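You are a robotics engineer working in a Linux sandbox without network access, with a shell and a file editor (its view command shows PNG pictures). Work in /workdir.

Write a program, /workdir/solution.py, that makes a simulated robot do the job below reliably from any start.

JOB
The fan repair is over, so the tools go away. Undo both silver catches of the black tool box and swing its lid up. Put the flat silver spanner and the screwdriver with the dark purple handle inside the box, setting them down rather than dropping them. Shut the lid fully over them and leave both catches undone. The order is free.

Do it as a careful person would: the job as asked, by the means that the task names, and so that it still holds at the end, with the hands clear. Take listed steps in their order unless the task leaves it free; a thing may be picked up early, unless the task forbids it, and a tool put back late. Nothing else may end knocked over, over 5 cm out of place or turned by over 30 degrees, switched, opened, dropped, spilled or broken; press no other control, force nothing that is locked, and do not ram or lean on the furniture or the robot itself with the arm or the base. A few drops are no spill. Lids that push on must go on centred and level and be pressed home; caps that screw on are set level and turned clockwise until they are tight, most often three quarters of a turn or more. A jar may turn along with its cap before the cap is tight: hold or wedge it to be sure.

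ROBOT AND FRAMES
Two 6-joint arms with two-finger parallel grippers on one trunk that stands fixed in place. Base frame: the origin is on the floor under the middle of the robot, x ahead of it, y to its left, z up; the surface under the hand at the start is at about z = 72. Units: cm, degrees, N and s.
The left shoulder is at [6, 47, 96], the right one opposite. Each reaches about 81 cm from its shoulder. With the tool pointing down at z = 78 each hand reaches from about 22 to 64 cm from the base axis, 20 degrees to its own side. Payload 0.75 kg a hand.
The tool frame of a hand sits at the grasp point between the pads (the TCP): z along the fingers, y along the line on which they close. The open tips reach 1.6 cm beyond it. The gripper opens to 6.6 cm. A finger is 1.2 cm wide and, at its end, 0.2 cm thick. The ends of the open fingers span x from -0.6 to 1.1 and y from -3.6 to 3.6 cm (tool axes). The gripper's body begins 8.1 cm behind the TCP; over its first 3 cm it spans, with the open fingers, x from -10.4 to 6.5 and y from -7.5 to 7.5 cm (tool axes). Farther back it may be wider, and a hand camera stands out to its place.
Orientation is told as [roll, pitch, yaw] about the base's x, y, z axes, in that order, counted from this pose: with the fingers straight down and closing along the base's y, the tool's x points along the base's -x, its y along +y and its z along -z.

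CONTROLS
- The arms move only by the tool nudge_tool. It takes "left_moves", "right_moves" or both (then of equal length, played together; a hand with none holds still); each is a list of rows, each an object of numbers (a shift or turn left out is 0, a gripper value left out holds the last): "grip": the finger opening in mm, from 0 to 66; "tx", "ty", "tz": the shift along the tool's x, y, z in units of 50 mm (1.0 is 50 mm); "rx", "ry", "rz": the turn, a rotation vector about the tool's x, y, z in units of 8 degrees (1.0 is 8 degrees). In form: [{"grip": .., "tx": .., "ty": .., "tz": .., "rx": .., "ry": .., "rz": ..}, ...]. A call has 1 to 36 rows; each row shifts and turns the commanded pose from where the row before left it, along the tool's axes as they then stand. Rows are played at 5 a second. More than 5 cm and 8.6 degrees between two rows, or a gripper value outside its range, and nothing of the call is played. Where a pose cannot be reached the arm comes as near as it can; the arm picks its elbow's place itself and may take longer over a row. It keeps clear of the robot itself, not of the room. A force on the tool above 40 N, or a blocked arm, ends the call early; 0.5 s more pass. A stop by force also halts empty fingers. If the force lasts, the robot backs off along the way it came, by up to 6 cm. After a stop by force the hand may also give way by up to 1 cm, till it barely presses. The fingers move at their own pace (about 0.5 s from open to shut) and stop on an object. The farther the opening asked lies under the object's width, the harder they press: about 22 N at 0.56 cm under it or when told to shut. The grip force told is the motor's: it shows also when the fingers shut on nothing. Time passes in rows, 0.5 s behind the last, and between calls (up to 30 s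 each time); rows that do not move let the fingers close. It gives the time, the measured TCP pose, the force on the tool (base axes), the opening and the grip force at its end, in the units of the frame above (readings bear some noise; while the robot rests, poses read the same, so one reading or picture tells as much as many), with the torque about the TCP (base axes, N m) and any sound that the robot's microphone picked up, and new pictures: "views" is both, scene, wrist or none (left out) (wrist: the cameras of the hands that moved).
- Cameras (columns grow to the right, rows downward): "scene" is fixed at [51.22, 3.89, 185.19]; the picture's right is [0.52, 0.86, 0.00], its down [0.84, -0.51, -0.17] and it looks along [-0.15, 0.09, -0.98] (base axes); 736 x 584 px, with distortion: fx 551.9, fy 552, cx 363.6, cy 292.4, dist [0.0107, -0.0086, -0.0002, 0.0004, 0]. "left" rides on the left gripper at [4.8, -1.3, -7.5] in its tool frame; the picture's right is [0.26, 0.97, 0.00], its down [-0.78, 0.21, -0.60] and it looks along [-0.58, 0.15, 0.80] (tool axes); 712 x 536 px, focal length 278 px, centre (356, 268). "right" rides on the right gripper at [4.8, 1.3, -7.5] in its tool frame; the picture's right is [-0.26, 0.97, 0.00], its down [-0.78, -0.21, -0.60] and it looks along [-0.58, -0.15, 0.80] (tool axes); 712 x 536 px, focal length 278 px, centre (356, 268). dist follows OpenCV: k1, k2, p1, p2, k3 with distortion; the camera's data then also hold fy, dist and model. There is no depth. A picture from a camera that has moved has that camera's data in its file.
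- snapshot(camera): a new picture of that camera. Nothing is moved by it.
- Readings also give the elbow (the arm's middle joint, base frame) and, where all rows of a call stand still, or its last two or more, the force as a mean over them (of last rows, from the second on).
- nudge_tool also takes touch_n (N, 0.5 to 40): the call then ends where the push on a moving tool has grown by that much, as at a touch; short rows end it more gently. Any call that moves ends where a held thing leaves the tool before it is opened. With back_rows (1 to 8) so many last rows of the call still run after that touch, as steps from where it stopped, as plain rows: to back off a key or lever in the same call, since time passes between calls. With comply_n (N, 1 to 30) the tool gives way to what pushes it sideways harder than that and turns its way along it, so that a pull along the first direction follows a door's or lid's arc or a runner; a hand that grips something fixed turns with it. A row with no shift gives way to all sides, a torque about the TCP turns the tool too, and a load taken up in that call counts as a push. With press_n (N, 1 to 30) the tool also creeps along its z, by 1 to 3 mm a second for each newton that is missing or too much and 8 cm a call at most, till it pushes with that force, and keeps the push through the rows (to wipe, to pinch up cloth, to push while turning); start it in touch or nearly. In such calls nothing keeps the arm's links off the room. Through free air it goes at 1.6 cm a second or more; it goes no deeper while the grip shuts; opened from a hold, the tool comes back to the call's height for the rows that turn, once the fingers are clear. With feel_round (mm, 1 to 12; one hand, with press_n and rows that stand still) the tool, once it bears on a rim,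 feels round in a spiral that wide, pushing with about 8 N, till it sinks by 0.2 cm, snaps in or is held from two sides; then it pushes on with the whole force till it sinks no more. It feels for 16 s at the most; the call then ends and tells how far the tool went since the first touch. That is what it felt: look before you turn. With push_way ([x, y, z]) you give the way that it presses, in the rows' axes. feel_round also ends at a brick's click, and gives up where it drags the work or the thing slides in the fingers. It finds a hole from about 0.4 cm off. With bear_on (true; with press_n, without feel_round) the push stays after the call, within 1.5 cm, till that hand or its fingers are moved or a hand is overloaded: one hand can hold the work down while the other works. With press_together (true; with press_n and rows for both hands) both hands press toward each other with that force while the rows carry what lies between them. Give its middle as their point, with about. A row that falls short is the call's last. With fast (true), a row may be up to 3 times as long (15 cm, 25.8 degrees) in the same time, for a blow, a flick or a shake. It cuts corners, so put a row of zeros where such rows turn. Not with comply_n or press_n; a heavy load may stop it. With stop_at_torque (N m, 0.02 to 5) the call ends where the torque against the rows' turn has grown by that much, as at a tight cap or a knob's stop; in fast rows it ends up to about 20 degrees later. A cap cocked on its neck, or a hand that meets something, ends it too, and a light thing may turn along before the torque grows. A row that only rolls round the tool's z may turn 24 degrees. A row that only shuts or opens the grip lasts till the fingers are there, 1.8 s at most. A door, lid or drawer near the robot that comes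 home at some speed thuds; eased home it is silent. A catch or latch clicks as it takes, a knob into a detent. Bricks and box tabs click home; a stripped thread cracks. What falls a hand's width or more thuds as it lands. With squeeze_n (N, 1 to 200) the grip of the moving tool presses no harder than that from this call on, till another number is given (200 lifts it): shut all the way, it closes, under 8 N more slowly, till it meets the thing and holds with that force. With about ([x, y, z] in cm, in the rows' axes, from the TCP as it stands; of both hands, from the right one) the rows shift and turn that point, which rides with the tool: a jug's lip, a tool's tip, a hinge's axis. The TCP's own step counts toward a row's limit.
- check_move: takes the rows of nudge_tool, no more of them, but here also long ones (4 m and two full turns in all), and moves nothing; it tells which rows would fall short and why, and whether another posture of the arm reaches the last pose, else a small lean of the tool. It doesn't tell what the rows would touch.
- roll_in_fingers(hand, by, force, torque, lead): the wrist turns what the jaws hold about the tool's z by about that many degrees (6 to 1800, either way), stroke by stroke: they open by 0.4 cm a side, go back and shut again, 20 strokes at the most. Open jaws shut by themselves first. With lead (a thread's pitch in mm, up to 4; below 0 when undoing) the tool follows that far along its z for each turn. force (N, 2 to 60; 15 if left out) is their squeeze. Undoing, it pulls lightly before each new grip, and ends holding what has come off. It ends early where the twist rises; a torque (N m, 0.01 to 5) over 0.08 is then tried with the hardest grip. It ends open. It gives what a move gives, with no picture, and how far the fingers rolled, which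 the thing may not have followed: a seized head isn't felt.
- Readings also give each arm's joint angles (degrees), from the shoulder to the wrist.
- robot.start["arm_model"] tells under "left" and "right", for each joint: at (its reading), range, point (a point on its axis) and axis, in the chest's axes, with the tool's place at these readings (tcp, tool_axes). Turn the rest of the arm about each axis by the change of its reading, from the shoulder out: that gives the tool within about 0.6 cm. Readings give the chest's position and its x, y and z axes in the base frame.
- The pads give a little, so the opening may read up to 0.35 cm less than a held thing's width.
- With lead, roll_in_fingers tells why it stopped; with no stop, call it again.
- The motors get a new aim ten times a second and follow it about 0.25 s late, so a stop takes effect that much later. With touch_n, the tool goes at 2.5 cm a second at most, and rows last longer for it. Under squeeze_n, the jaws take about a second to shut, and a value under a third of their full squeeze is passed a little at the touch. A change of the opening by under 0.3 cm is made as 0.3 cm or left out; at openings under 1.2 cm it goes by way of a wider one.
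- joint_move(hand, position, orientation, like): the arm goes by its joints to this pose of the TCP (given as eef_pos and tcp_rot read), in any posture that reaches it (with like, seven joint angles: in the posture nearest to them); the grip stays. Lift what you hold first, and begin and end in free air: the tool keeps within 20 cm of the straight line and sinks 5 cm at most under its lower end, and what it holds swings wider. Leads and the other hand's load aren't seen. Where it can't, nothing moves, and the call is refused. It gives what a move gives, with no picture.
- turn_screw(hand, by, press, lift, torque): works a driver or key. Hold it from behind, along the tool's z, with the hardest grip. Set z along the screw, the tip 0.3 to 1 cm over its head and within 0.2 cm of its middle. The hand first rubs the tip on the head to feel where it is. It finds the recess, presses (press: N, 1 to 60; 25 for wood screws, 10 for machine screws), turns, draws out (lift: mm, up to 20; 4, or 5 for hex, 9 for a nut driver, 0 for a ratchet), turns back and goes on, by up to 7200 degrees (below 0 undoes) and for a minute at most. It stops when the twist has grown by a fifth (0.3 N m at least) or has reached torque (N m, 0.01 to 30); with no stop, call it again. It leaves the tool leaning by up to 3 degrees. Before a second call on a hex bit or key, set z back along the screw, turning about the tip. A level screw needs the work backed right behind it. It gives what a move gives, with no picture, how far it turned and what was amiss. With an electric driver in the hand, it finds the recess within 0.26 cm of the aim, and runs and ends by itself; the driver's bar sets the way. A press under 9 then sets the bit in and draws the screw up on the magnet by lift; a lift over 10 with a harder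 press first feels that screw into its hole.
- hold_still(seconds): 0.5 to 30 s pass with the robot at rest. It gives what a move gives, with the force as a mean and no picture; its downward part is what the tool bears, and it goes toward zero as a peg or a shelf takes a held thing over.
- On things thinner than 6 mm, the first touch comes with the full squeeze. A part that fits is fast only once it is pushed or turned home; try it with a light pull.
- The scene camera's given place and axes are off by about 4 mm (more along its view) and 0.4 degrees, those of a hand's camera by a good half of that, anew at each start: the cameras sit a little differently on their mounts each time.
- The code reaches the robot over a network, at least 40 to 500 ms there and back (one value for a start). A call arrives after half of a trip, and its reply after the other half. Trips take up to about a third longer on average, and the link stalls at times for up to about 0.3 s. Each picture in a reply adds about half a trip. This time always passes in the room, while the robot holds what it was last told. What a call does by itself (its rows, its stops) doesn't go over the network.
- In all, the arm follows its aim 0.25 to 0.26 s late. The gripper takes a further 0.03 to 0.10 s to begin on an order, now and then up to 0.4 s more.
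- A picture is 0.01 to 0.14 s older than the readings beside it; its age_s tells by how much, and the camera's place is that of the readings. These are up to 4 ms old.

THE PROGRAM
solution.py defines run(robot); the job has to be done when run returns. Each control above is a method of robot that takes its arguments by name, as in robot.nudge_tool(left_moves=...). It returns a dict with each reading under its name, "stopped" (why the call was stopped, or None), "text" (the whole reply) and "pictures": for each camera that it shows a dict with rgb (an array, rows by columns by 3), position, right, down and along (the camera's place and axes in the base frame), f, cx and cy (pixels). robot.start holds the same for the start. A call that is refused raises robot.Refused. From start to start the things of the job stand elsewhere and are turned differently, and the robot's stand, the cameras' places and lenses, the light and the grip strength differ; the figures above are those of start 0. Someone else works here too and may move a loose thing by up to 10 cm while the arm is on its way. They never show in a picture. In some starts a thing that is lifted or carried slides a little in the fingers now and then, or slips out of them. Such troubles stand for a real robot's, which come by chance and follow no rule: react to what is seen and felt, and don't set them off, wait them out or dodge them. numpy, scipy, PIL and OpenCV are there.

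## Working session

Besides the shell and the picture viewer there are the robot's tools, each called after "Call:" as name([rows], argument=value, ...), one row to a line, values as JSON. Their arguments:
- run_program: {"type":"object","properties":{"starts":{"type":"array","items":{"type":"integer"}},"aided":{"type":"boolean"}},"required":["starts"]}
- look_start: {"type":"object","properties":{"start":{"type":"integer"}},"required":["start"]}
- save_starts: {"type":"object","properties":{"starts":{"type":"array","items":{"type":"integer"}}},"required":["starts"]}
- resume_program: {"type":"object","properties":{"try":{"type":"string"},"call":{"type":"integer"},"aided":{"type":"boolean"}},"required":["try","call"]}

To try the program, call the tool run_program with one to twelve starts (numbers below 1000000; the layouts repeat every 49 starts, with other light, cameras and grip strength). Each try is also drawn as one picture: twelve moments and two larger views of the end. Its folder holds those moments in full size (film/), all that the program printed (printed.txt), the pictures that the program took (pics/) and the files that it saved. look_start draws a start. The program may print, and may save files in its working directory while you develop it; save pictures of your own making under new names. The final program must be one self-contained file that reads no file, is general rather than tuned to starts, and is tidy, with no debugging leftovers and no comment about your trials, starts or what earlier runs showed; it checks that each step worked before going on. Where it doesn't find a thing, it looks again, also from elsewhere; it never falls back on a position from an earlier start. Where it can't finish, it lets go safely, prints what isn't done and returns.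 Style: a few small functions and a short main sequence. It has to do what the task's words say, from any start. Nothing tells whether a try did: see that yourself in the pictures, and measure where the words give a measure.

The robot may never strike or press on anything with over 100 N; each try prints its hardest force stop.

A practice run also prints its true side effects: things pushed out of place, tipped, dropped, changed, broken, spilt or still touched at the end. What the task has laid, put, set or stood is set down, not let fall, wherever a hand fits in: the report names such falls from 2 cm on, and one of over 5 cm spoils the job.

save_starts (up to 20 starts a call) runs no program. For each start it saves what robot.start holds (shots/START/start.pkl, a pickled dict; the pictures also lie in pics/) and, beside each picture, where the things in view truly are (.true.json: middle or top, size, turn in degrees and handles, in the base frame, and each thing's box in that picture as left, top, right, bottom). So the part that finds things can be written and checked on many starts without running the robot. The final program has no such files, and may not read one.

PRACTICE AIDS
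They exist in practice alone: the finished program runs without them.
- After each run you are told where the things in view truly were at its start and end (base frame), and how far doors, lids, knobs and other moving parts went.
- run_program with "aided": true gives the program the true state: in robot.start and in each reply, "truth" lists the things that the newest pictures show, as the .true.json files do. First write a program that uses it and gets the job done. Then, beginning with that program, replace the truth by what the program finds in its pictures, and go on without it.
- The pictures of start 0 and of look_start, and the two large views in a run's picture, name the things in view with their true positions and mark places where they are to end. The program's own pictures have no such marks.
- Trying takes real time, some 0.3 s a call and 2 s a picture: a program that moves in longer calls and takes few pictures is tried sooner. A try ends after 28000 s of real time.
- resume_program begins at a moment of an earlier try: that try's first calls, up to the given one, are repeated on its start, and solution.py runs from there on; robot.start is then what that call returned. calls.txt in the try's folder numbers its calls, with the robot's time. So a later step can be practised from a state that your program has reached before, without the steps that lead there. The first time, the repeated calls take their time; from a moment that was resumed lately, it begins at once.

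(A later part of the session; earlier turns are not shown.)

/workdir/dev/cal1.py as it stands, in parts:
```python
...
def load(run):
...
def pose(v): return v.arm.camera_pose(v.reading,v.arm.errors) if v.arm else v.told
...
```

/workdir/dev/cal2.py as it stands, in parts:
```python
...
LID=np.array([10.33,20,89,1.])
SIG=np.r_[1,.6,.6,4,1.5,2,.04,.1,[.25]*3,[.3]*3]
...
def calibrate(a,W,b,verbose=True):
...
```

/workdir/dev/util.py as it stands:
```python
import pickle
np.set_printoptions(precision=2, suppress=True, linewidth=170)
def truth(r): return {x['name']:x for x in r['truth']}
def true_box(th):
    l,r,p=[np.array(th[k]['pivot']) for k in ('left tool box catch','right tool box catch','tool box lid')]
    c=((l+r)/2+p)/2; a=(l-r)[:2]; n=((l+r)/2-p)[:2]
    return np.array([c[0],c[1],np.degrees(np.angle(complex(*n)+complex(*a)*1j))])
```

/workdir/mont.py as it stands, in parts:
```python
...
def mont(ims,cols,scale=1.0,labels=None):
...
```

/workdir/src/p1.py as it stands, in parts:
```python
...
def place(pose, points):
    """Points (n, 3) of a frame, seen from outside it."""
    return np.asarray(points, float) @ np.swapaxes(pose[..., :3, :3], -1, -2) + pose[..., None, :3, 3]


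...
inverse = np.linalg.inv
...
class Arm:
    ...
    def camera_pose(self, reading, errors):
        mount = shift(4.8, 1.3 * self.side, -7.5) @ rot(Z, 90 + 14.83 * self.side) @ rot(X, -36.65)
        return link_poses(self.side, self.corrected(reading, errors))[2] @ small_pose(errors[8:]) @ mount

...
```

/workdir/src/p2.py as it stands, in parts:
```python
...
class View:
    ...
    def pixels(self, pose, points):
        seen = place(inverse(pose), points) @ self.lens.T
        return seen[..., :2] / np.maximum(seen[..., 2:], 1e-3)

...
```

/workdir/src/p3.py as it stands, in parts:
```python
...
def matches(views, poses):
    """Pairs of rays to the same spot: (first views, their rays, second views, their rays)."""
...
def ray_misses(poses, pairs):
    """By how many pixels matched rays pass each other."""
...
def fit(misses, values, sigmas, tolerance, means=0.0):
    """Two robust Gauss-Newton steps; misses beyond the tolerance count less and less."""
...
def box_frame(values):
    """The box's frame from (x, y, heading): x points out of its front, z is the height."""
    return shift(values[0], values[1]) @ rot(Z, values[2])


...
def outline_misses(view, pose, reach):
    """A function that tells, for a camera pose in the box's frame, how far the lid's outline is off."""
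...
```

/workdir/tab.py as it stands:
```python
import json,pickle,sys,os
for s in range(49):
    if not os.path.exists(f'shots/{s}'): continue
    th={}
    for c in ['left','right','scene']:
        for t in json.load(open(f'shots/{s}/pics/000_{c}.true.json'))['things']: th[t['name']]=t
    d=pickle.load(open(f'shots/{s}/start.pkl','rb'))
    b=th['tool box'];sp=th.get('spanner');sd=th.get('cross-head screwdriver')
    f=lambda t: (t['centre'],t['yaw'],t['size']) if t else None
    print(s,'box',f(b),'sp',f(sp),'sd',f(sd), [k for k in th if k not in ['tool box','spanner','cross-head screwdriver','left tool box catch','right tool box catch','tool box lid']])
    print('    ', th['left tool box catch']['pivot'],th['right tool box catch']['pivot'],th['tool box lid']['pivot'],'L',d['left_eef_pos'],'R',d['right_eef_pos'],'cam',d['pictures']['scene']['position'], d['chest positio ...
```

```bash
cd /workdir; ls runs/013_start7 runs/013_start7/film runs/013_start7/pics | head -80; cat runs/013_start7/printed.txt; tail -8 runs/013_start7/calls.txt | cut -c1-300; cat mont.py crop.py last.sh; python tab.py
```

```text
runs/013_start7:
calls.txt
film
film.png
pics
printed.txt
solution.py

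runs/013_start7/film:
00_0s.png
01_5s.png
02_5s.png
03_10s.png
04_18s.png
05_18s.png
06_25s.png
07_25s.png
08_36s.png
09_44s.png
10_44s.png
11_46s.png

runs/013_start7/pics:
000_left.json
000_left.png
000_right.json
000_right.png
000_scene.json
000_scene.png
003_scene.json
003_scene.png
004_left.json
004_left.png
006_left.json
006_left.png
007_left.json
007_left.png
009_left.json
009_left.png
010_left.json
010_left.png
012_left.json
012_left.png
015_left.json
015_left.png
016_left.json
016_left.png
018_left.json
018_left.png
446
left [36. 24. 71. 46. 65.  5.] 0.3 [0.08 0.07 0.36] 9.8
left [ 60.  -3.  85. -14.  67. -43.] 0.3 [-0.01  0.06 -0.31] 14.3
left [ 91.  49.  38. -63.  90. -39.] 1.0 [-0.16 -0.04  0.47] 17.5
left [ 80.  -7. 128. -93.  40. -50.] 0.6 [ 0.05 -0.22 -0.25] 21.1
left [  88.   33.   71.  -68.   46. -160.] 0.4 [0.15 0.16 0.29] 25.2
left [  60.   38.   45.  -12.   54. -158.] 0.6 [-0.12 -0.09  0.29] 28.6
left [ 26.  55.  30.  66.  88. 104.] 1.6 [ 0.03 -0.02  0.51] 44.3
Traceback (most recent call last):
  File "solution.py", line 320, in run
    travel(a,q,blocks,views='wrist')
    ~~~~~~^^^^^^^^^^^^^^^^^^^^^^^^^^
  File "solution.py", line 273, in travel
    raise Unfinished(f"the {arm.hand} arm met something on its way")
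<run_path>.Unfinished: the left arm met something on its way
6 17.5 s nudge_tool
7 21.1 s nudge_tool
8 25.2 s nudge_tool
9 28.6 s nudge_tool
10 36.0 s nudge_tool
11 40.5 s nudge_tool
12 44.3 s nudge_tool
13 45.4 s nudge_tool
import sys,cv2,numpy as np
def mont(ims,cols,scale=1.0,labels=None):
    ims=[cv2.resize(i,None,fx=scale,fy=scale,interpolation=cv2.INTER_AREA if scale<1 else cv2.INTER_CUBIC) for i in ims]
    h=max(i.shape[0] for i in ims);w=max(i.shape[1] for i in ims)
    rows=(len(ims)+cols-1)//cols
    M=np.zeros((rows*h,cols*w,3),np.uint8)
    for k,i in enumerate(ims):
        if labels: 
            i=i.copy();cv2.putText(i,str(labels[k]),(4,16),0,0.55,(0,255,255),2)
        M[k//cols*h:k//cols*h+i.shape[0],k%cols*w:k%cols*w+i.shape[1]]=i
    return M
if __name__=='__main__':
    out,cols,scale=sys.argv[1],int(sys.argv[2]),float(sys.argv[3])
    fs=sys.argv[4:]
    cv2.imwrite(out,mont([cv2.imread(f) for f in fs],cols,scale,[f.replace('/pics','').replace('.png','')[-22:] for f in fs]))
import cv2,numpy as np,sys
from mont import mont
def crop(f,x0,y0,x1,y1,s=4,g=1.0,grid=20):
    im=cv2.imread(f) if isinstance(f,str) else f
    c=im[y0:y1,x0:x1]
    c=(255*(c/255.)**g).astype(np.uint8)
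    c=cv2.resize(c,None,fx=s,fy=s,interpolation=cv2.INTER_CUBIC)
    for x in range((x0//grid+1)*grid,x1,grid):
        X=int((x-x0+.5)*s); cv2.line(c,(X,0),(X,8),(0,255,255),1); cv2.putText(c,str(x),(X-12,20),0,.38,(0,255,255),1)
    for y in range((y0//grid+1)*grid,y1,grid):
        Y=int((y-y0+.5)*s); cv2.line(c,(0,Y),(8,Y),(0,255,255),1); cv2.putText(c,str(y),(10,Y+4),0,.38,(0,255,255),1)
    return c
#!/bin/bash
ls -d /workdir/runs/* | tail -${1:-1}
0 box ([45.9, -10.0, 78.1], -90.0, [40.0, 21.0, 12.3]) sp ([35.7, 32.0, 72.4], -126.0, [17.4, 3.0, 0.9]) sd ([27.9, -8.3, 73.5], -88.0, [19.2, 2.6, 3.0]) []
     [35.2, 1.2, 82.3] [35.2, -21.2, 82.3] [56.6, -10.0, 84.4] L [30.06, 46.96, 115.83] R [25.33, -14.15, 115.68] cam [ 51.22   3.89 185.19] [0.01, 0.02, 95.99]
1 box ([45.9, -6.2, 78.1], -96.0, [40.0, 21.0, 12.3]) sp ([33.3, 44.8, 72.4], 156.0, [17.4, 3.0, 0.9]) sd ([31.8, 26.3, 73.5], 113.0, [19.2, 2.6, 3.0]) []
     [36.4, 6.0, 82.3] [34.1, -16.2, 82.3] [56.5, -7.3, 84.4] L [25.91, 13.21, 115.68] R [26.62, -11.5, 115.71] cam [ 49.46  25.36 184.3 ] [0.0, -0.0, 96.01]
2 box ([45.9, -5.0, 78.1], -90.0, [40.0, 21.0, 12.3]) sp ([29.5, 29.8, 72.4], 149.0, [17.4, 3.0, 0.9]) sd ([31.7, 2.9, 73.5], -89.0, [19.2, 2.6, 3.0]) []
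     [35.2, 6.2, 82.3] [35.2, -16.2, 82.3] [56.6, -5.0, 84.4] L [26.38, 12.08, 115.69] R [30.8, -17.53, 115.74] cam [ 15.51  -3.3  178.41] [0.0, 0.0, 95.99]
3 box ([45.6, -7.4, 78.1], -92.0, [40.0, 21.0, 12.3]) sp ([30.4, 31.4, 72.4], -147.0, [17.4, 3.0, 0.9]) sd ([25.9, 4.2, 73.5], 72.0, [19.2, 2.6, 3.0]) []
     [35.2, 4.1, 82.3] [34.6, -18.3, 82.3] [56.3, -7.7, 84.4] L [26.87, 10.98, 115.64] R [25.61, -13.62, 115.72] cam [ -3.01   9.   178.67] [-0.01, -0.01, 96.0]
4 box ([50.9, -5.0, 78.1], -90.0, [40.0, 21.0, 12.3]) sp ([39.8, 20.7, 72.4], -7.0, [17.4, 3.0, 0.9]) sd ([33.6, -0.7, 73.5], -71.0, [19.2, 2.6, 3.0]) []
     [40.2, 6.2, 82.3] [40.2, -16.2, 82.3] [61.6, -5.0, 84.4] L [27.74, 8.51, 115.66] R [25.64, -13.49, 115.71] cam [4.4360e+01 1.5000e-01 1.7696e+02] [0.0, -0.01, 96.02]
5 box ([50.5, -9.1, 78.1], -86.0, [40.0, 21.0, 12.3]) sp ([38.6, 30.8, 72.4], -32.0, [17.4, 3.0, 0.9]) sd ([30.0, 9.3, 73.5], -103.0, [19.2, 2.6, 3.0]) []
     [39.1, 1.3, 82.3] [40.6, -21.0, 82.3] [61.2, -8.4, 84.4] L [30.08, 47.05, 115.77] R [26.28, -12.24, 115.75] cam [ 22.37  21.34 222.32] [0.0, -0.01, 96.0]
6 box ([46.7, -7.8, 78.1], 94.0, [40.0, 21.0, 12.3]) sp ([28.7, 28.6, 72.4], 39.0, [17.4, 3.0, 0.9]) sd ([25.4, 2.3, 73.5], -85.0, [19.2, 2.6, 3.0]) []
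     [58.2, -18.2, 82.3] [56.5, 4.2, 82.3] [36.0, -8.6, 84.4] L [26.4, 12.14, 115.76] R [30.61, -17.74, 115.79] cam [ 40.57   7.47 182.52] [0.0, 0.01, 96.02]
7 box ([45.6, -16.8, 78.1], -87.0, [40.0, 21.0, 12.3]) sp ([33.5, 31.8, 72.4], 29.0, [17.4, 3.0, 0.9]) sd ([28.0, 11.4, 73.5], -163.0, [19.2, 2.6, 3.0]) []
     [34.4, -6.1, 82.3] [35.4, -28.5, 82.3] [56.3, -16.3, 84.4] L [30.0, 47.04, 115.79] R [29.04, -20.35, 115.77] cam [ 14.68  22.58 186.09] [-0.01, 0.0, 96.0]
8 box ([52.1, -2.8, 78.1], -81.0, [40.0, 21.0, 12.3]) sp ([36.1, 35.6, 72.4], 152.0, [17.4, 3.0, 0.9]) sd ([31.1, 17.3, 73.5], 100.0, [19.2, 2.6, 3.0]) []
     [39.8, 6.5, 82.3] [43.3, -15.6, 82.3] [62.7, -1.1, 84.4] L [27.52, 9.2, 115.65] R [27.8, -8.44, 115.66] cam [ 55.41 -16.23 179.33] [-0.0, 0.01, 96.0]
9 box ([50.9, -5.0, 78.1], -90.0, [40.0, 21.0, 12.3]) sp ([37.3, 29.7, 72.4], 128.0, [17.4, 3.0, 0.9]) sd ([32.0, 1.0, 73.5], -120.0, [19.2, 2.6, 3.0]) []
     [40.2, 6.2, 82.3] [40.2, -16.2, 82.3] [61.6, -5.0, 84.4] L [27.62, 9.02, 115.62] R [30.9, -17.43, 115.76] cam [  4.78  -8.43 174.83] [0.02, 0.01, 95.99]
10 box ([51.2, -13.4, 78.1], -93.0, [40.0, 21.0, 12.3]) sp ([32.4, 26.3, 72.4], -5.0, [17.4, 3.0, 0.9]) sd ([30.8, -8.3, 73.5], -118.0, [19.2, 2.6, 3.0]) []
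     [41.1, -1.7, 82.3] [39.9, -24.0, 82.3] [61.9, -13.9, 84.4] L [30.02, 47.03, 115.8] R [30.32, -18.37, 115.75] cam [ 61.36  20.78 184.84] [0.02, 0.01, 96.01]
11 box ([50.9, -5.0, 78.1], -90.0, [40.0, 21.0, 12.3]) sp ([24.9, 20.3, 72.4], -91.0, [17.4, 3.0, 0.9]) sd ([30.0, -2.7, 73.5], -138.0, [19.2, 2.6, 3.0]) []
     [40.2, 6.2, 82.3] [40.2, -16.2, 82.3] [61.6, -5.0, 84.4] L [27.19, 10.26, 115.73] R [30.18, -18.54, 115.76] cam [ 50.84 -13.28 176.07] [-0.01, -0.0, 96.01]
12 box ([45.6, -5.2, 78.1], 96.0, [40.0, 21.0, 12.3]) sp ([25.7, 26.4, 72.4], -95.0, [17.4, 3.0, 0.9]) sd ([27.4, 3.9, 73.5], 107.0, [19.2, 2.6, 3.0]) []
     [57.4, -15.3, 82.3] [55.1, 7.0, 82.3] [35.0, -6.3, 84.4] L [27.69, 8.8, 115.63] R [25.0, -65.99, 114.79] cam [ 42.63 -20.07 195.37] [-0.02, -0.0, 96.0]
13 box ([50.9, -5.0, 78.1], -90.0, [40.0, 21.0, 12.3]) sp ([37.6, 35.2, 72.4], -24.0, [17.4, 3.0, 0.9]) sd ([32.1, 12.5, 73.5], -114.0, [19.2, 2.6, 3.0]) []
     [40.2, 6.2, 82.3] [40.2, -16.2, 82.3] [61.6, -5.0, 84.4] L [25.99, 12.89, 115.71] R [26.88, -10.87, 115.67] cam [ 41.98 -14.73 179.71] [0.0, 0.01, 95.97]
14 box ([47.4, -4.6, 78.1], -91.0, [40.0, 21.0, 12.3]) sp ([32.4, 37.3, 72.4], -89.0, [17.4, 3.0, 0.9]) sd ([32.8, -0.7, 73.5], -94.0, [19.2, 2.6, 3.0]) []
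     [37.0, 6.9, 82.3] [36.4, -15.5, 82.3] [58.1, -4.9, 84.4] L [27.68, 8.92, 115.64] R [25.8, -13.21, 115.72] cam [ 47.94  38.06 178.87] [0.0, 0.01, 96.0]
15 box ([48.1, -10.3, 78.1], -91.0, [40.0, 21.0, 12.3]) sp ([30.7, 24.9, 72.4], 130.0, [17.4, 3.0, 0.9]) sd ([28.1, -15.6, 73.5], -119.0, [19.2, 2.6, 3.0]) []
     [37.5, 1.0, 82.3] [37.3, -21.4, 82.3] [58.8, -10.4, 84.4] L [30.04, 46.97, 115.81] R [25.5, -13.77, 115.75] cam [ 46.32   9.48 186.85] [-0.0, -0.01, 96.01]
16 box ([47.5, -2.0, 78.1], 101.0, [40.0, 21.0, 12.3]) sp ([28.7, 36.6, 72.4], -128.0, [17.4, 3.0, 0.9]) sd ([28.1, 12.4, 73.5], 84.0, [19.2, 2.6, 3.0]) []
     [60.1, -11.0, 82.3] [55.9, 11.0, 82.3] [37.0, -4.0, 84.4] L [26.68, 11.46, 115.74] R [26.22, -12.37, 115.7] cam [ 37.28  40.17 179.91] [-0.01, -0.01, 96.0]
17 box ([55.9, -5.0, 78.1], -90.0, [40.0, 21.0, 12.3]) sp ([38.2, 25.3, 72.4], -43.0, [17.4, 3.0, 0.9]) sd ([39.0, -6.5, 73.5], -113.0, [19.2, 2.6, 3.0]) []
     [45.2, 6.2, 82.3] [45.2, -16.2, 82.3] [66.6, -5.0, 84.4] L [27.16, 10.37, 115.63] R [26.51, -11.56, 115.67] cam [ 57.56  11.18 177.45] [0.02, -0.01, 95.99]
18 box ([50.9, -5.0, 78.1], -90.0, [40.0, 21.0, 12.3]) sp ([31.6, 30.7, 72.4], 151.0, [17.4, 3.0, 0.9]) sd ([30.1, 5.5, 73.5], 37.0, [19.2, 2.6, 3.0]) []
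     [40.2, 6.2, 82.3] [40.2, -16.2, 82.3] [61.6, -5.0, 84.4] L [27.22, 10.06, 115.62] R [27.28, -9.97, 115.7] cam [ 50.38 -16.7  215.42] [0.0, -0.01, 96.01]
19 box ([50.9, 0.0, 78.1], -90.0, [40.0, 21.0, 12.3]) sp ([42.2, 35.3, 72.4], 97.0, [17.4, 3.0, 0.9]) sd ([33.8, 6.3, 73.5], -71.0, [19.2, 2.6, 3.0]) []
     [40.2, 11.2, 82.3] [40.2, -11.2, 82.3] [61.6, 0.0, 84.4] L [26.03, 12.89, 115.67] R [28.04, -7.41, 115.52] cam [ 42.51  -7.65 180.39] [0.01, 0.0, 95.99]
20 box ([42.6, -26.5, 78.1], 36.0, [40.0, 21.0, 12.3]) sp ([63.1, 18.9, 72.4], -83.0, [17.4, 3.0, 0.9]) sd ([30.4, -5.6, 73.5], -146.0, [19.2, 2.6, 3.0]) []
     [39.7, -41.7, 82.3] [57.9, -28.6, 82.3] [36.3, -17.8, 84.4] L [30.04, 47.0, 115.77] R [34.87, -46.63, 115.83] cam [ 59.88 -19.13 188.  ] [-0.0, 0.01, 96.0]
21 box ([55.9, 0.0, 78.1], -90.0, [40.0, 21.0, 12.3]) sp ([38.6, 36.3, 72.4], -8.0, [17.4, 3.0, 0.9]) sd ([29.3, 17.4, 73.5], -92.0, [19.2, 2.6, 3.0]) []
     [45.2, 11.2, 82.3] [45.2, -11.2, 82.3] [66.6, 0.0, 84.4] L [30.41, 18.23, 115.74] R [27.8, -8.44, 115.67] cam [ 62.82  -4.54 214.85] [0.02, -0.0, 96.01]
22 box ([51.3, -6.1, 78.1], -90.0, [40.0, 21.0, 12.3]) sp ([43.1, 27.4, 72.4], -132.0, [17.4, 3.0, 0.9]) sd ([28.6, -3.5, 73.5], 117.0, [19.2, 2.6, 3.0]) []
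     [40.5, 5.0, 82.3] [40.7, -17.4, 82.3] [62.0, -6.0, 84.4] L [30.05, 47.01, 115.79] R [29.69, -19.39, 115.72] cam [  1.05  18.8  180.69] [0.0, -0.02, 96.01]
23 box ([53.8, -11.7, 78.1], -84.0, [40.0, 21.0, 12.3]) sp ([48.3, 21.0, 72.4], 146.0, [17.4, 3.0, 0.9]) sd ([30.5, -16.3, 73.5], -104.0, [19.2, 2.6, 3.0]) []
     [41.9, -1.8, 82.3] [44.4, -24.1, 82.3] [64.4, -10.5, 84.4] L [30.03, 47.04, 115.8] R [29.84, -19.12, 115.74] cam [  9.32   9.98 186.55] [0.01, -0.01, 96.0]
24 box ([44.7, -4.5, 78.1], 90.0, [40.0, 21.0, 12.3]) sp ([36.5, 30.4, 72.4], -79.0, [17.4, 3.0, 0.9]) sd ([21.6, -7.4, 73.5], -93.0, [19.2, 2.6, 3.0]) []
     [55.4, -15.7, 82.3] [55.4, 6.7, 82.3] [34.0, -4.5, 84.4] L [27.73, 8.75, 115.72] R [30.5, -18.06, 115.73] cam [ 46.27  15.41 180.62] [0.01, 0.01, 96.0]
25 box ([56.1, -7.6, 78.1], -91.0, [40.0, 21.0, 12.3]) sp ([41.8, 22.0, 72.4], 94.0, [17.4, 3.0, 0.9]) sd ([31.5, 7.5, 73.5], 108.0, [19.2, 2.6, 3.0]) []
     [45.6, 3.8, 82.3] [45.2, -18.6, 82.3] [66.8, -7.8, 84.4] L [27.02, 10.73, 115.64] R [30.45, -18.13, 115.76] cam [ 51.63 -11.03 180.55] [-0.0, 0.0, 96.0]
26 box ([48.6, -19.1, 78.1], 86.0, [40.0, 21.0, 12.3]) sp ([41.3, 23.0, 72.4], -147.0, [17.4, 3.0, 0.9]) sd ([26.7, -14.8, 73.5], 67.0, [19.2, 2.6, 3.0]) []
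     [58.5, -31.0, 82.3] [60.1, -8.7, 82.3] [37.9, -18.4, 84.4] L [30.04, 47.02, 115.78] R [27.25, -22.65, 115.8] cam [ 53.91  15.67 189.36] [-0.0, -0.0, 95.99]
27 box ([47.1, -9.5, 78.1], -93.0, [40.0, 21.0, 12.3]) sp ([36.4, 22.5, 72.4], 0.0, [17.4, 3.0, 0.9]) sd ([25.4, -2.1, 73.5], -97.0, [19.2, 2.6, 3.0]) []
     [37.0, 2.3, 82.3] [35.8, -20.1, 82.3] [57.8, -10.1, 84.4] L [30.03, 47.05, 115.74] R [31.0, -17.3, 115.75] cam [  4.77  21.26 220.81] [0.0, -0.0, 95.99]
28 box ([50.9, 0.0, 78.1], -90.0, [40.0, 21.0, 12.3]) sp ([38.3, 32.8, 72.4], -18.0, [17.4, 3.0, 0.9]) sd ([28.6, 16.5, 73.5], -42.0, [19.2, 2.6, 3.0]) []
     [40.2, 11.2, 82.3] [40.2, -11.2, 82.3] [61.6, 0.0, 84.4] L [29.65, 19.51, 115.75] R [27.96, -7.89, 115.67] cam [ 42.49 -24.33 212.82] [0.0, -0.01, 95.99]
29 box ([46.9, 4.3, 78.1], 81.0, [40.0, 21.0, 12.3]) sp ([43.5, 42.4, 72.4], 103.0, [17.4, 3.0, 0.9]) sd ([25.0, 17.6, 73.5], 86.0, [19.2, 2.6, 3.0]) []
     [55.7, -8.4, 82.3] [59.2, 13.7, 82.3] [36.3, 5.9, 84.4] L [30.05, 18.84, 115.82] R [30.1, -46.98, 115.82] cam [ 72.12  -0.29 185.76] [-0.01, 0.01, 96.01]
30 box ([55.9, 0.0, 78.1], -90.0, [40.0, 21.0, 12.3]) sp ([46.7, 40.9, 72.4], 104.0, [17.4, 3.0, 0.9]) sd ([36.0, 6.3, 73.5], 72.0, [19.2, 2.6, 3.0]) []
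     [45.2, 11.2, 82.3] [45.2, -11.2, 82.3] [66.6, 0.0, 84.4] L [26.57, 11.76, 115.65] R [27.36, -9.55, 115.67] cam [ 38.25  -3.39 219.6 ] [0.0, -0.02, 96.0]
31 box ([48.0, -1.9, 78.1], -101.0, [40.0, 21.0, 12.3]) sp ([33.2, 43.0, 72.4], -170.0, [17.4, 3.0, 0.9]) sd ([27.3, 25.0, 73.5], 74.0, [19.2, 2.6, 3.0]) []
     [39.7, 11.2, 82.3] [35.3, -10.8, 82.3] [58.5, -4.0, 84.4] L [30.59, 17.98, 115.69] R [27.73, -8.63, 115.68] cam [ -1.41  22.98 180.21] [-0.01, 0.0, 95.99]
32 box ([48.8, 1.8, 78.1], -78.0, [40.0, 21.0, 12.3]) sp ([35.0, 55.1, 72.4], -113.0, [17.4, 3.0, 0.9]) sd ([26.5, 27.9, 73.5], 68.0, [19.2, 2.6, 3.0]) []
     [36.0, 10.5, 82.3] [40.7, -11.4, 82.3] [59.3, 4.0, 84.4] L [29.05, 20.24, 115.7] R [30.02, -47.03, 115.83] cam [  6.13  -3.43 195.47] [0.0, -0.02, 95.99]
33 box ([51.9, -11.3, 78.1], -83.0, [40.0, 21.0, 12.3]) sp ([50.8, 26.7, 72.4], -98.0, [17.4, 3.0, 0.9]) sd ([35.0, -3.9, 73.5], -90.0, [19.2, 2.6, 3.0]) []
     [40.0, -1.4, 82.3] [42.6, -23.7, 82.3] [62.5, -10.1, 84.4] L [30.01, 46.97, 115.82] R [30.67, -17.84, 115.77] cam [ 55.73  15.8  186.95] [-0.01, -0.02, 95.98]
34 box ([45.9, -2.0, 78.1], -93.0, [40.0, 21.0, 12.3]) sp ([28.0, 30.0, 72.4], 134.0, [17.4, 3.0, 0.9]) sd ([30.0, 11.1, 73.5], -90.0, [19.2, 2.6, 3.0]) []
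     [35.9, 9.8, 82.3] [34.6, -12.6, 82.3] [56.6, -2.6, 84.4] L [30.04, 18.86, 115.68] R [27.27, -9.9, 115.65] cam [ 29.55 -15.76 177.76] [0.0, -0.01, 95.99]
35 box ([51.9, -14.4, 78.1], -91.0, [40.0, 21.0, 12.3]) sp ([33.4, 27.1, 72.4], 45.0, [17.4, 3.0, 0.9]) sd ([36.9, -8.1, 73.5], -89.0, [19.2, 2.6, 3.0]) []
     [41.3, -3.1, 82.3] [41.1, -25.5, 82.3] [62.6, -14.5, 84.4] L [30.04, 46.95, 115.81] R [31.04, -28.07, 115.8] cam [ 44.36 -11.91 186.85] [0.0, -0.01, 95.99]
36 box ([55.9, 0.0, 78.1], -90.0, [40.0, 21.0, 12.3]) sp ([33.5, 25.2, 72.4], 89.0, [17.4, 3.0, 0.9]) sd ([34.1, 3.9, 73.5], 75.0, [19.2, 2.6, 3.0]) []
     [45.2, 11.2, 82.3] [45.2, -11.2, 82.3] [66.6, 0.0, 84.4] L [26.93, 10.92, 115.67] R [26.92, -10.87, 115.66] cam [ 40.67  30.97 177.42] [-0.01, -0.0, 96.01]
37 box ([50.9, -5.0, 78.1], -90.0, [40.0, 21.0, 12.3]) sp ([28.4, 38.1, 72.4], -92.0, [17.4, 3.0, 0.9]) sd ([32.3, -2.4, 73.5], -73.0, [19.2, 2.6, 3.0]) []
     [40.2, 6.2, 82.3] [40.2, -16.2, 82.3] [61.6, -5.0, 84.4] L [27.16, 10.31, 115.63] R [30.82, -17.59, 115.72] cam [ 40.12   9.62 186.12] [-0.0, -0.03, 96.0]
38 box ([46.5, -1.0, 78.1], -92.0, [40.0, 21.0, 12.3]) sp ([42.0, 26.6, 72.4], -2.0, [17.4, 3.0, 0.9]) sd ([27.1, -2.8, 73.5], -108.0, [19.2, 2.6, 3.0]) []
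     [36.1, 10.5, 82.3] [35.5, -11.9, 82.3] [57.2, -1.3, 84.4] L [25.4, 14.1, 118.29] R [27.68, -8.75, 115.66] cam [ 30.82  11.69 178.09] [0.0, -0.01, 96.0]
39 box ([55.9, 0.0, 78.1], -90.0, [40.0, 21.0, 12.3]) sp ([37.2, 40.0, 72.4], 92.0, [17.4, 3.0, 0.9]) sd ([36.2, 12.4, 73.5], 102.0, [19.2, 2.6, 3.0]) []
     [45.2, 11.2, 82.3] [45.2, -11.2, 82.3] [66.6, 0.0, 84.4] L [25.68, 13.6, 115.73] R [27.32, -9.9, 115.62] cam [ 65.96  -5.99 178.28] [0.01, -0.01, 96.01]
```

View /workdir/runs/013_start7/film.png

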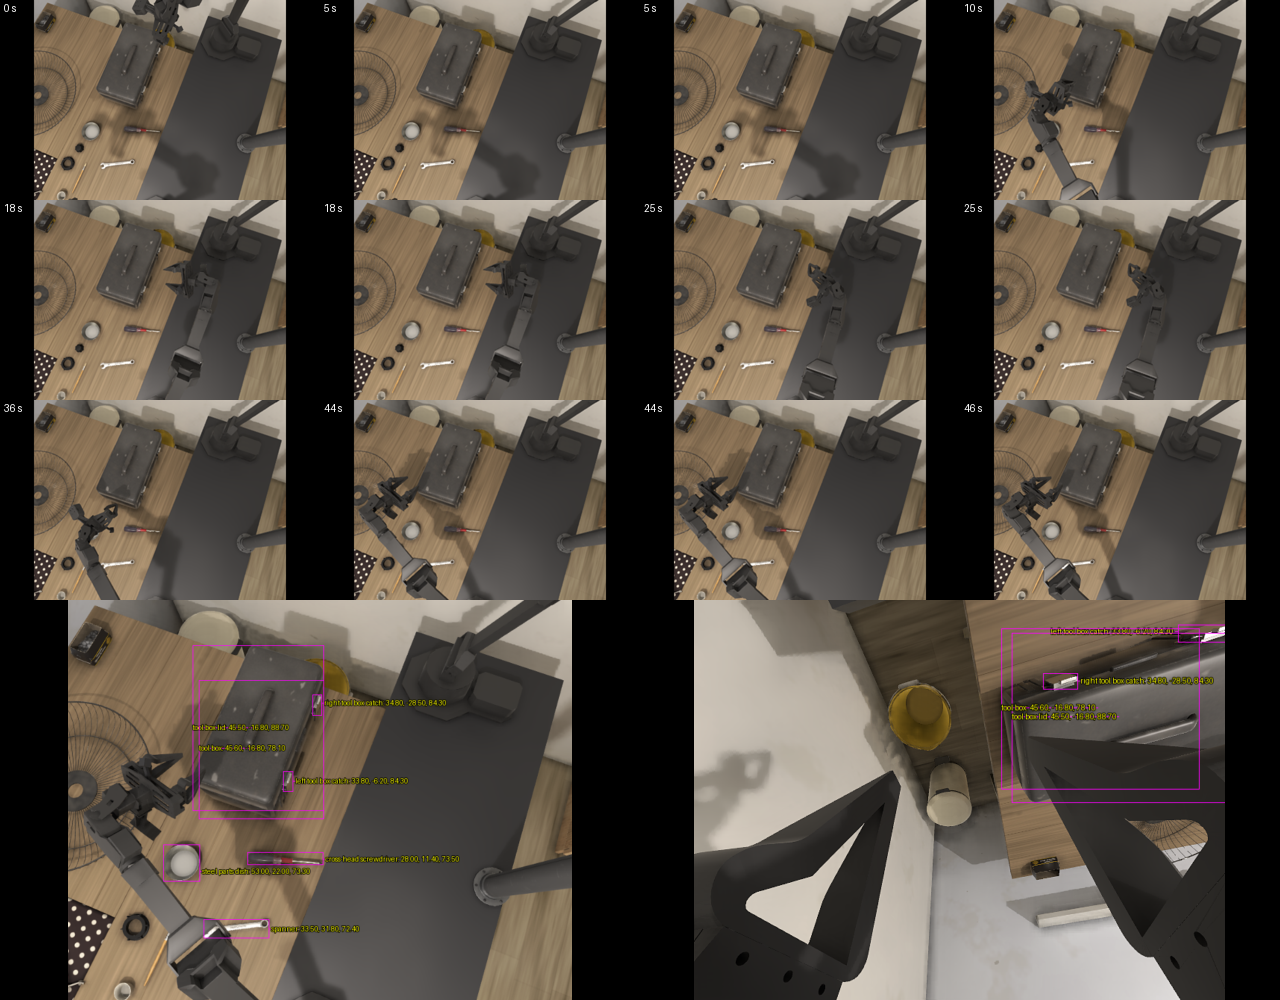

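```bash
cd /workdir; cat runs/013_start21/printed.txt | tail -12; cat > dev/t1.py <<'E'
exec(open('/workdir/dev/cal1.py').read().split("if __name__")[0])
sys.path.insert(0,'/workdir'); from mont import mont
b,log=pickle.load(open('runs/013_start21/log.pkl','rb'))
ims=[(255*(l['pic']['rgb'][:380,:,::-1]/255)**.6).astype(np.uint8) for l in log if l.get('close')]
print(len(ims))
cv2.imwrite('v/a.png',mont(ims[:9],3,.9,list(range(9))))
cv2.imwrite('v/b.png',mont(ims[9:],3,.9,list(range(9,20))))
E
python dev/t1.py
```

```text
right [ 50.   8.  90.  -6.  40. -31.] 0.6 [0.01 0.26 0.55] 68.5
right [ 32. -13. 125.  23.  20.  69.] 0.5 [-0.21 -0.02 -0.35] 74.2
right [ -2.  23.  86.  67.  74. 109.] 0.8 [ 0.07 -0.02  0.4 ] 78.7
right [34. 43. 29.  1. 87. 46.] 2.2 [0.22 0.12 0.88] 86.2
right [ 63.  20.  71. -36.  60. 132.] 1.0 [ 0.05 -0.08 -0.35] 89.7
right [  70.   30.   60.  -54.   81. -131.] 0.3 [-0.04 -0.06  0.36] 104.2
right [   3.   19.   58.   32.   82. -151.] 1.5 [0.22 0.01 0.33] 108.5
none
none
none
none
skip 15 45
11
```

View /workdir/v/a.png

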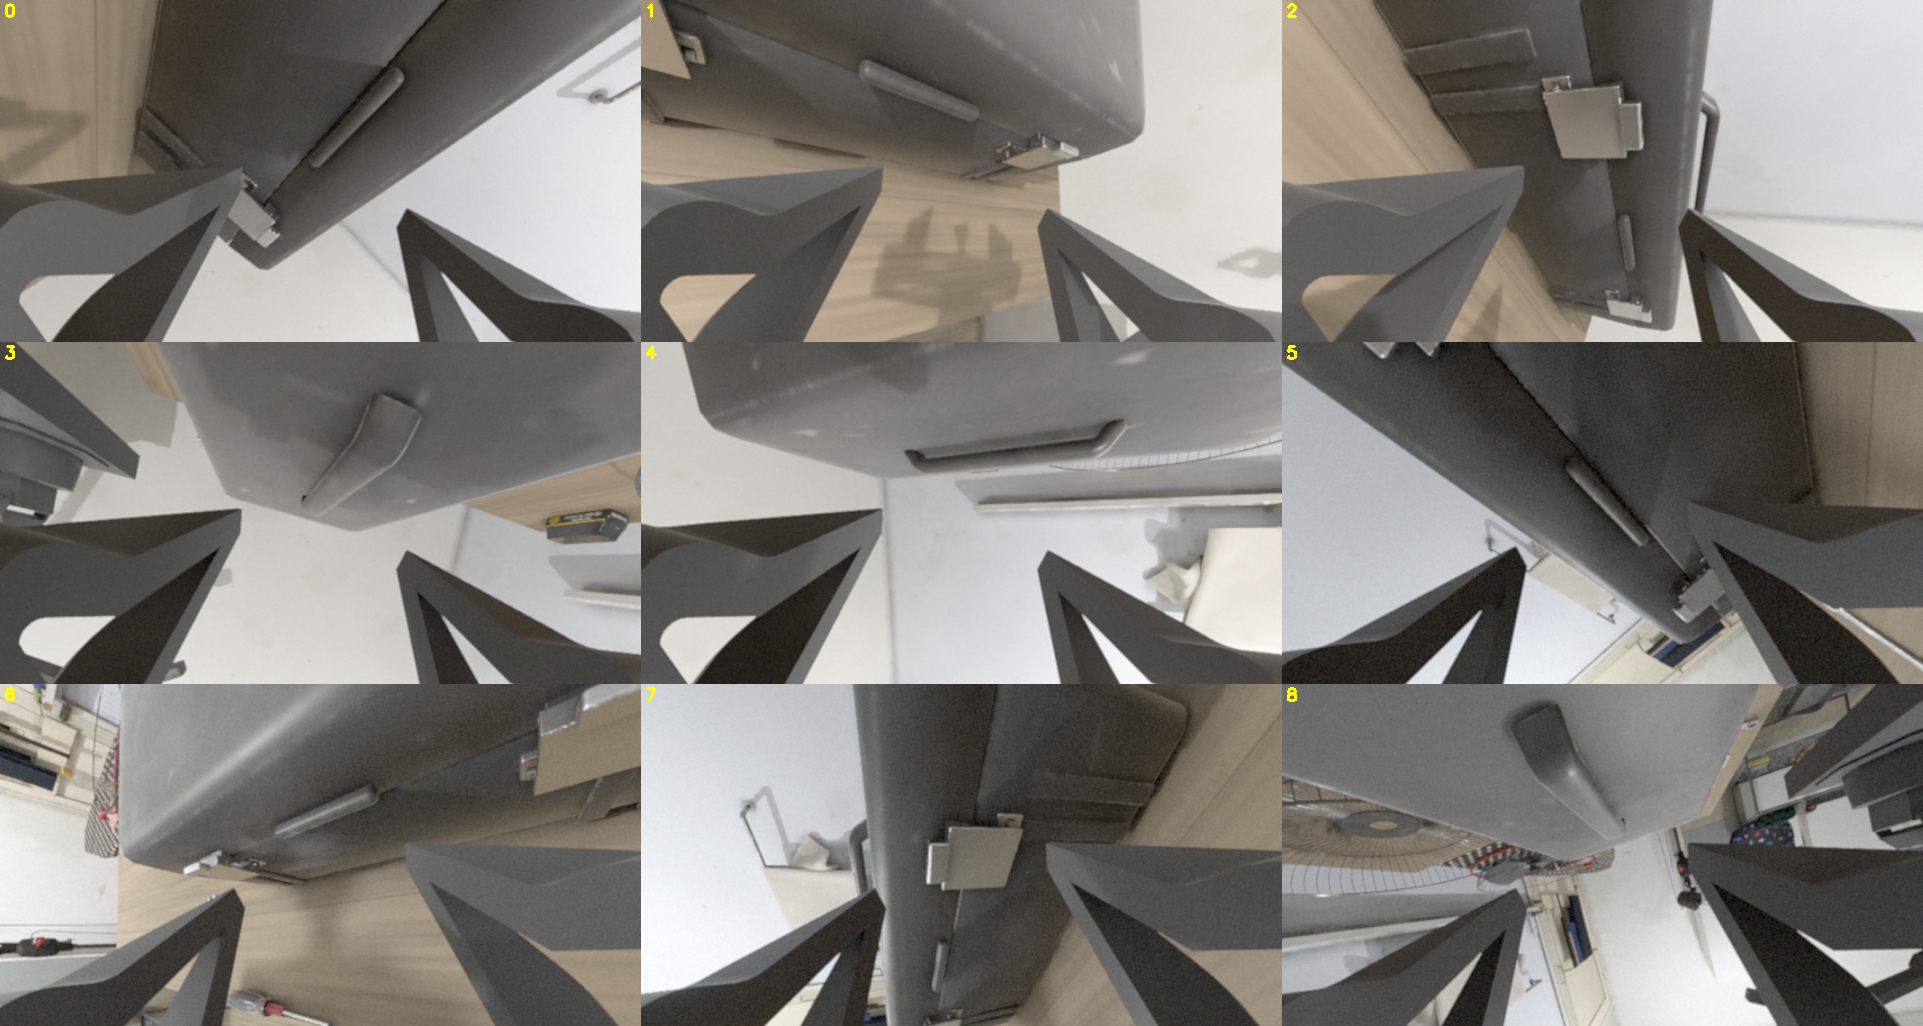

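```bash
cd /workdir; cat > dev/cal3.py <<'E'
exec(open('/workdir/dev/cal2.py').read().split("if __name__")[0])
LID[:]=[10.1,19.7,89.5,.95]
D=[]
for run in ('012_start4','013_start21','013_start26','013_start20'):
    b,arms,V=load('runs/'+run); PR={}
    for a in arms.values():
        W=[v for v in V if v.arm is a]; PR[a]=calibrate(a,W,b,False); print(run,a.hand,len(W),len(PR[a][0]),a.errors)
    x=np.r_[arms['left'].errors,arms['right'].errors,LID,b]; x0=np.r_[np.zeros(28),LID,b]; L0=LID.copy()
    for sb in (.5,.02):
      for it in range(2):
        fs={a:[outline_misses(v,inverse(box_frame(x[32:]))@a.camera_pose(v.reading,e),2.5) for v in V if v.arm is a] for a,e in zip(arms.values(),(x[:14],x[14:28]))}
        def mis(x):
            LID[:]=x[28:32]; out=[]
            for a,e in zip(arms.values(),(x[:14],x[14:28])):
                P=a.camera_pose(np.array([v.reading for v in V if v.arm is a]),e); out+=[ray_misses(P,PR[a])]+[f(p) for f,p in zip(fs[a],inverse(box_frame(x[32:]))@P)]
            return np.concatenate(out)
        x=fit(mis,x,np.r_[SIG,SIG,.3,.3,.5,.5,sb,sb,sb],.5,x0)
      print('  ',x[:14],'\n  ',x[14:28],'\n  ',x[28:32],x[32:]-b,np.median(abs(mis(x))))
    pickle.dump(x,open('runs/'+run+'/cal.pkl','wb')); LID[:]=L0
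E
time python dev/cal3.py
```

```text
Traceback (most recent call last):
  File "/workdir/dev/cal3.py", line 1, in <module>
    exec(open('/workdir/dev/cal2.py').read().split("if __name__")[0])
    ~~~~^^^^^^^^^^^^^^^^^^^^^^^^^^^^^^^^^^^^^^^^^^^^^^^^^^^^^^^^^^^^^
  File "<string>", line 2
    exec(open('/workdir/dev/cal1.py').read().split("
                                                   ^
SyntaxError: unterminated string literal (detected at line 2)

real	0m0.027s
user	0m0.027s
sys	0m0.000s
```

```bash
cd /workdir; sed -i '1s/.*/exec(open("\/workdir\/dev\/cal2.py").read().split("\\nif __name__")[0])/' dev/cal3.py; time python dev/cal3.py
```

```text
012_start4 left 12 675 [ 0.37  0.12  0.45 -0.34 -1.06 -2.85  0.01 -0.03  0.29 -0.03  0.11 -0.05  0.23  0.06]
012_start4 right 12 887 [ 2.26  0.52 -0.09 -4.98 -1.37  0.81  0.05 -0.04  0.07  0.13  0.19  0.21 -0.04  0.02]
   [ 0.1   0.19 -0.07 -0.37 -1.11 -2.9  -0.02  0.07  0.23 -0.05  0.28 -0.05  0.31  0.07] 
   [ 1.96  0.52 -0.5  -5.   -1.45  0.65  0.02  0.04 -0.02  0.07  0.38  0.12  0.07  0.01] 
   [10.06 19.67 89.64  0.9 ] [ 0.45 -0.02  0.16] 0.4516711003915029
   [ 0.33 -0.2   0.44 -0.35 -1.07 -2.88  0.01 -0.    0.25 -0.02  0.21 -0.04  0.27  0.06] 
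   [ 2.24  0.23 -0.05 -4.99 -1.39  0.78  0.05 -0.03  0.04  0.13  0.25  0.17 -0.03  0.02] 
   [ 9.99 19.59 89.73  0.84] [ 0.06 -0.01  0.01] 0.5040110109317381
013_start21 left 16 951 [ 1.66  0.74 -0.28 -3.64 -0.3   1.93 -0.   -0.15  0.01 -0.05  0.13  0.23 -0.41 -0.04]
013_start21 right 15 814 [-0.03  0.9  -0.91 -0.22  1.14  0.9  -0.02  0.08 -0.27 -0.11  0.19 -0.27 -0.09  0.02]
   [ 1.78  0.41 -0.9  -3.73 -0.39  1.69 -0.03 -0.02  0.01 -0.07  0.12  0.14 -0.25 -0.04] 
   [-0.47 -0.51 -0.31 -0.16  1.21  0.9   0.04  0.07 -0.23 -0.1   0.11 -0.22 -0.08  0.02] 
   [10.19 19.8  90.43  1.46] [ 0.17 -0.46 -0.61] 0.6209383064679718
   [ 1.63 -0.22 -0.16 -3.68 -0.32  1.93  0.02 -0.09 -0.03 -0.08  0.08  0.17 -0.28 -0.04] 
   [-0.08 -0.28 -0.66 -0.16  1.17  0.76  0.01  0.11 -0.24 -0.09  0.25 -0.19 -0.07  0.02] 
   [10.16 19.74 90.4   1.36] [-0.   -0.01 -0.03] 0.682993169607876
013_start26 left 10 392 [ 0.11 -0.41  0.31  0.15 -1.35  1.21  0.06  0.01 -0.35  0.23  0.48 -0.13 -0.17 -0.03]
013_start26 right 10 311 [-0.56 -0.29  0.82  2.24 -1.96  1.05  0.1  -0.08  0.52  0.21 -0.64 -0.01 -0.1   0.02]
   [-0.18 -0.13 -0.07  0.13 -1.37  1.16  0.04  0.06 -0.37  0.23  0.6  -0.12 -0.17 -0.03] 
   [-0.76  0.41  0.15  2.25 -1.88  0.77  0.02 -0.05  0.39  0.2  -0.36 -0.01 -0.03  0.02] 
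   [10.1  19.72 89.46  1.05] [0.44 0.06 0.18] 0.41538037003091466
   [ 0.13 -0.53  0.21  0.1  -1.34  1.19  0.06  0.04 -0.39  0.24  0.65 -0.12 -0.19 -0.03] 
   [-0.57 -0.3   0.91  2.24 -1.89  1.06  0.1  -0.13  0.45  0.22 -0.46 -0.01 -0.11  0.02] 
   [10.13 19.69 89.74  1.45] [ 0.04 -0.    0.01] 0.48512629648439143
013_start20 left 10 517 [-0.4   0.74  0.21  0.62  0.07 -0.85 -0.06 -0.11  0.1   0.11 -0.   -0.   -0.02  0.02]
013_start20 right 10 406 [-1.98  0.07  0.17  3.89  1.82 -5.35 -0.   -0.13  0.14  0.16  0.25 -0.16  0.03 -0.12]
   [-0.09  0.15  0.45  0.6   0.12 -0.98 -0.02 -0.07  0.15  0.07 -0.25 -0.03 -0.05  0.02] 
   [-1.69 -0.27  0.93  4.04  1.86 -4.63  0.03 -0.25  0.26  0.13 -0.11 -0.16 -0.15 -0.1 ] 
   [10.1  19.73 89.82  1.31] [-0.5   0.13 -0.72] 0.4568693555309275
   [-0.38  0.67  0.03  0.63  0.06 -0.88 -0.05 -0.04  0.19  0.06 -0.31 -0.02 -0.03  0.02] 
   [-1.97  0.02  0.51  3.94  1.79 -5.28 -0.   -0.2   0.22  0.16  0.05 -0.16  0.04 -0.12] 
   [10.29 19.95 89.66  1.57] [-0.04  0.02 -0.03] 0.6412244263692085<string>:80: RuntimeWarning: invalid value encountered in arccos

real	0m22.963s
user	0m29.829s
sys	0m1.968s
```

```bash
cd /workdir; cat > dev/cal4.py <<'E'
exec(open("/workdir/dev/cal2.py").read().split("\nif __name__")[0])
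def tri(P,pairs):
    i,a,j,b=pairs; a=(P[i,:3,:3]@a[...,None])[...,0]; b=(P[j,:3,:3]@b[...,None])[...,0]; d=P[j,:3,3]-P[i,:3,3]
    n=np.cross(a,b); t=(np.cross(d,b)*n).sum(1)/(n*n).sum(1); return P[i,:3,3]+a*t[:,None],np.linalg.norm(n,axis=1)
for run in ('012_start4','013_start21','013_start26','013_start20'):
    b,arms,V=load('runs/'+run); x=pickle.load(open('runs/'+run+'/cal.pkl','rb'))
    for a,e in zip(arms.values(),(x[:14],x[14:28])):
        W=[v for v in V if v.arm is a]; R=np.array([v.reading for v in W]); pairs=matches(W,a.camera_pose(R,np.zeros(14)))
        P=a.camera_pose(R,e); p,s=tri(P,pairs); ok=(abs(ray_misses(P,pairs))<1)&(s>.25)
        z=p[ok,2]; print(run,a.hand,ok.sum(),'table',np.histogram(z,np.arange(70,75.1,.25))[0],'lid',np.histogram(z,np.arange(88.5,91.1,.25))[0])
E
time python dev/cal4.py
```

```text
012_start4 left 219 table [1 0 1 1 1 3 9 4 1 6 6 1 3 2 3 1 1 1 0 0] lid [ 0  2  6  5 11 92 23  4  3  0]
012_start4 right 170 table [ 1  1  0  0  2  1  5  6 12  7  3  3  6  2  1  2  0  0  0  0] lid [ 1  6 14  6 14 26  9  9  2  1]
013_start21 left 204 table [0 0 0 0 0 2 5 0 4 2 4 4 3 4 0 3 3 1 4 4] lid [ 0  2  1  3  3  6 14 50 12  5]
013_start21 right 35 table [0 0 0 0 0 0 0 1 1 0 0 0 0 1 1 0 1 0 0 0] lid [ 0  0  0  1  1  1  3 10  0  1]
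013_start26 left 88 table [0 1 1 3 0 2 1 3 1 2 1 2 0 2 0 0 0 0 0 0] lid [ 1  1  2  4 23 19  8  2  0  0]
013_start26 right 71 table [0 0 0 0 1 0 2 2 2 1 0 1 1 0 1 0 0 0 1 0] lid [ 1  3  4  2 22 10  3  2  0  0]
013_start20 left 90 table [0 1 0 0 0 0 1 1 1 1 1 1 3 0 0 0 0 0 0 0] lid [ 3  4  3  7 25  2  3  1  2  2]
013_start20 right 29 table [0 0 0 0 0 1 0 0 1 0 3 1 1 0 0 0 0 0 0 0] lid [0 0 2 3 6 6 0 2 0 0]
real	0m8.977s
user	0m13.390s
sys	0m0.742s
```

```bash
cd /workdir; python - <<'E'
import json
for t in json.load(open('shots/21/pics/000_scene.true.json')): print(t)
E
cat > dev/t2.py <<'E'
exec(open("/workdir/dev/cal2.py").read().split("\nif __name__")[0])
sys.path.insert(0,'/workdir'); from mont import mont; from crop import crop
b,arms,V=load('runs/013_start21'); x=pickle.load(open('runs/013_start21/cal.pkl','rb'))
arms['left'].errors,arms['right'].errors=x[:14],x[14:28]
_,log=pickle.load(open('runs/013_start21/log.pkl','rb'))
C=[v for v,l in zip(V,log) if l.get('close')]
B=box_frame(x[32:])
def line(im,v,P,col,s,o):
    p=(v.pixels(pose(v),place(B,P))+.5-o)*s-.5
    cv2.polylines(im,[np.round(p*16).astype(np.int32)],False,col,1,cv2.LINE_AA,4)
def show(k,c,w=80,s=4,lines=()):
    v=C[k]; u=np.round(v.pixels(pose(v),place(B,[c]))[0]).astype(int); o=np.maximum(u-w,0)
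    im=cv2.resize((255*(v.rgb[o[1]:o[1]+2*w,o[0]:o[0]+2*w,::-1]/255)**.6).astype(np.uint8),None,fx=s,fy=s,interpolation=cv2.INTER_CUBIC)
    for P,col in lines: line(im,v,np.array(P,float),col,s,o)
    return im
if __name__=='__main__':
    dz=float(sys.argv[1]); G=(0,255,0); Rr=(0,0,255)
    L=[([[10.5,-19,84.35+dz],[10.5,19,84.35+dz]],G),([[10.9,-3,85+dz],[10.9,3,85+dz]],Rr)]
    for y in (-11.2,11.2): L+=[([[11.8,y-1.1,86.05+dz],[11.8,y-1.1,87.15+dz],[11.8,y+1.1,87.15+dz],[11.8,y+1.1,86.05+dz]],Rr),([[10.7,y-2.2,82.3+dz],[10.7,y+2.2,82.3+dz]],G)]
    L+=[([[0,-8,89.7+dz],[0,-6,93+dz],[0,6,93+dz],[0,8,89.7+dz]],Rr)]
    ims=[show(k,c,lines=L) for k,c in ((0,(10.5,0,85)),(1,(10.5,0,85)),(2,(11,-11.2,84.5)),(5,(10.5,0,85)),(6,(10.5,0,85)),(7,(11,11.2,84.5)))]
    cv2.imwrite('v/a.png',mont(ims,3))
E
python dev/t2.py .6
```

```text
time_s
things
```

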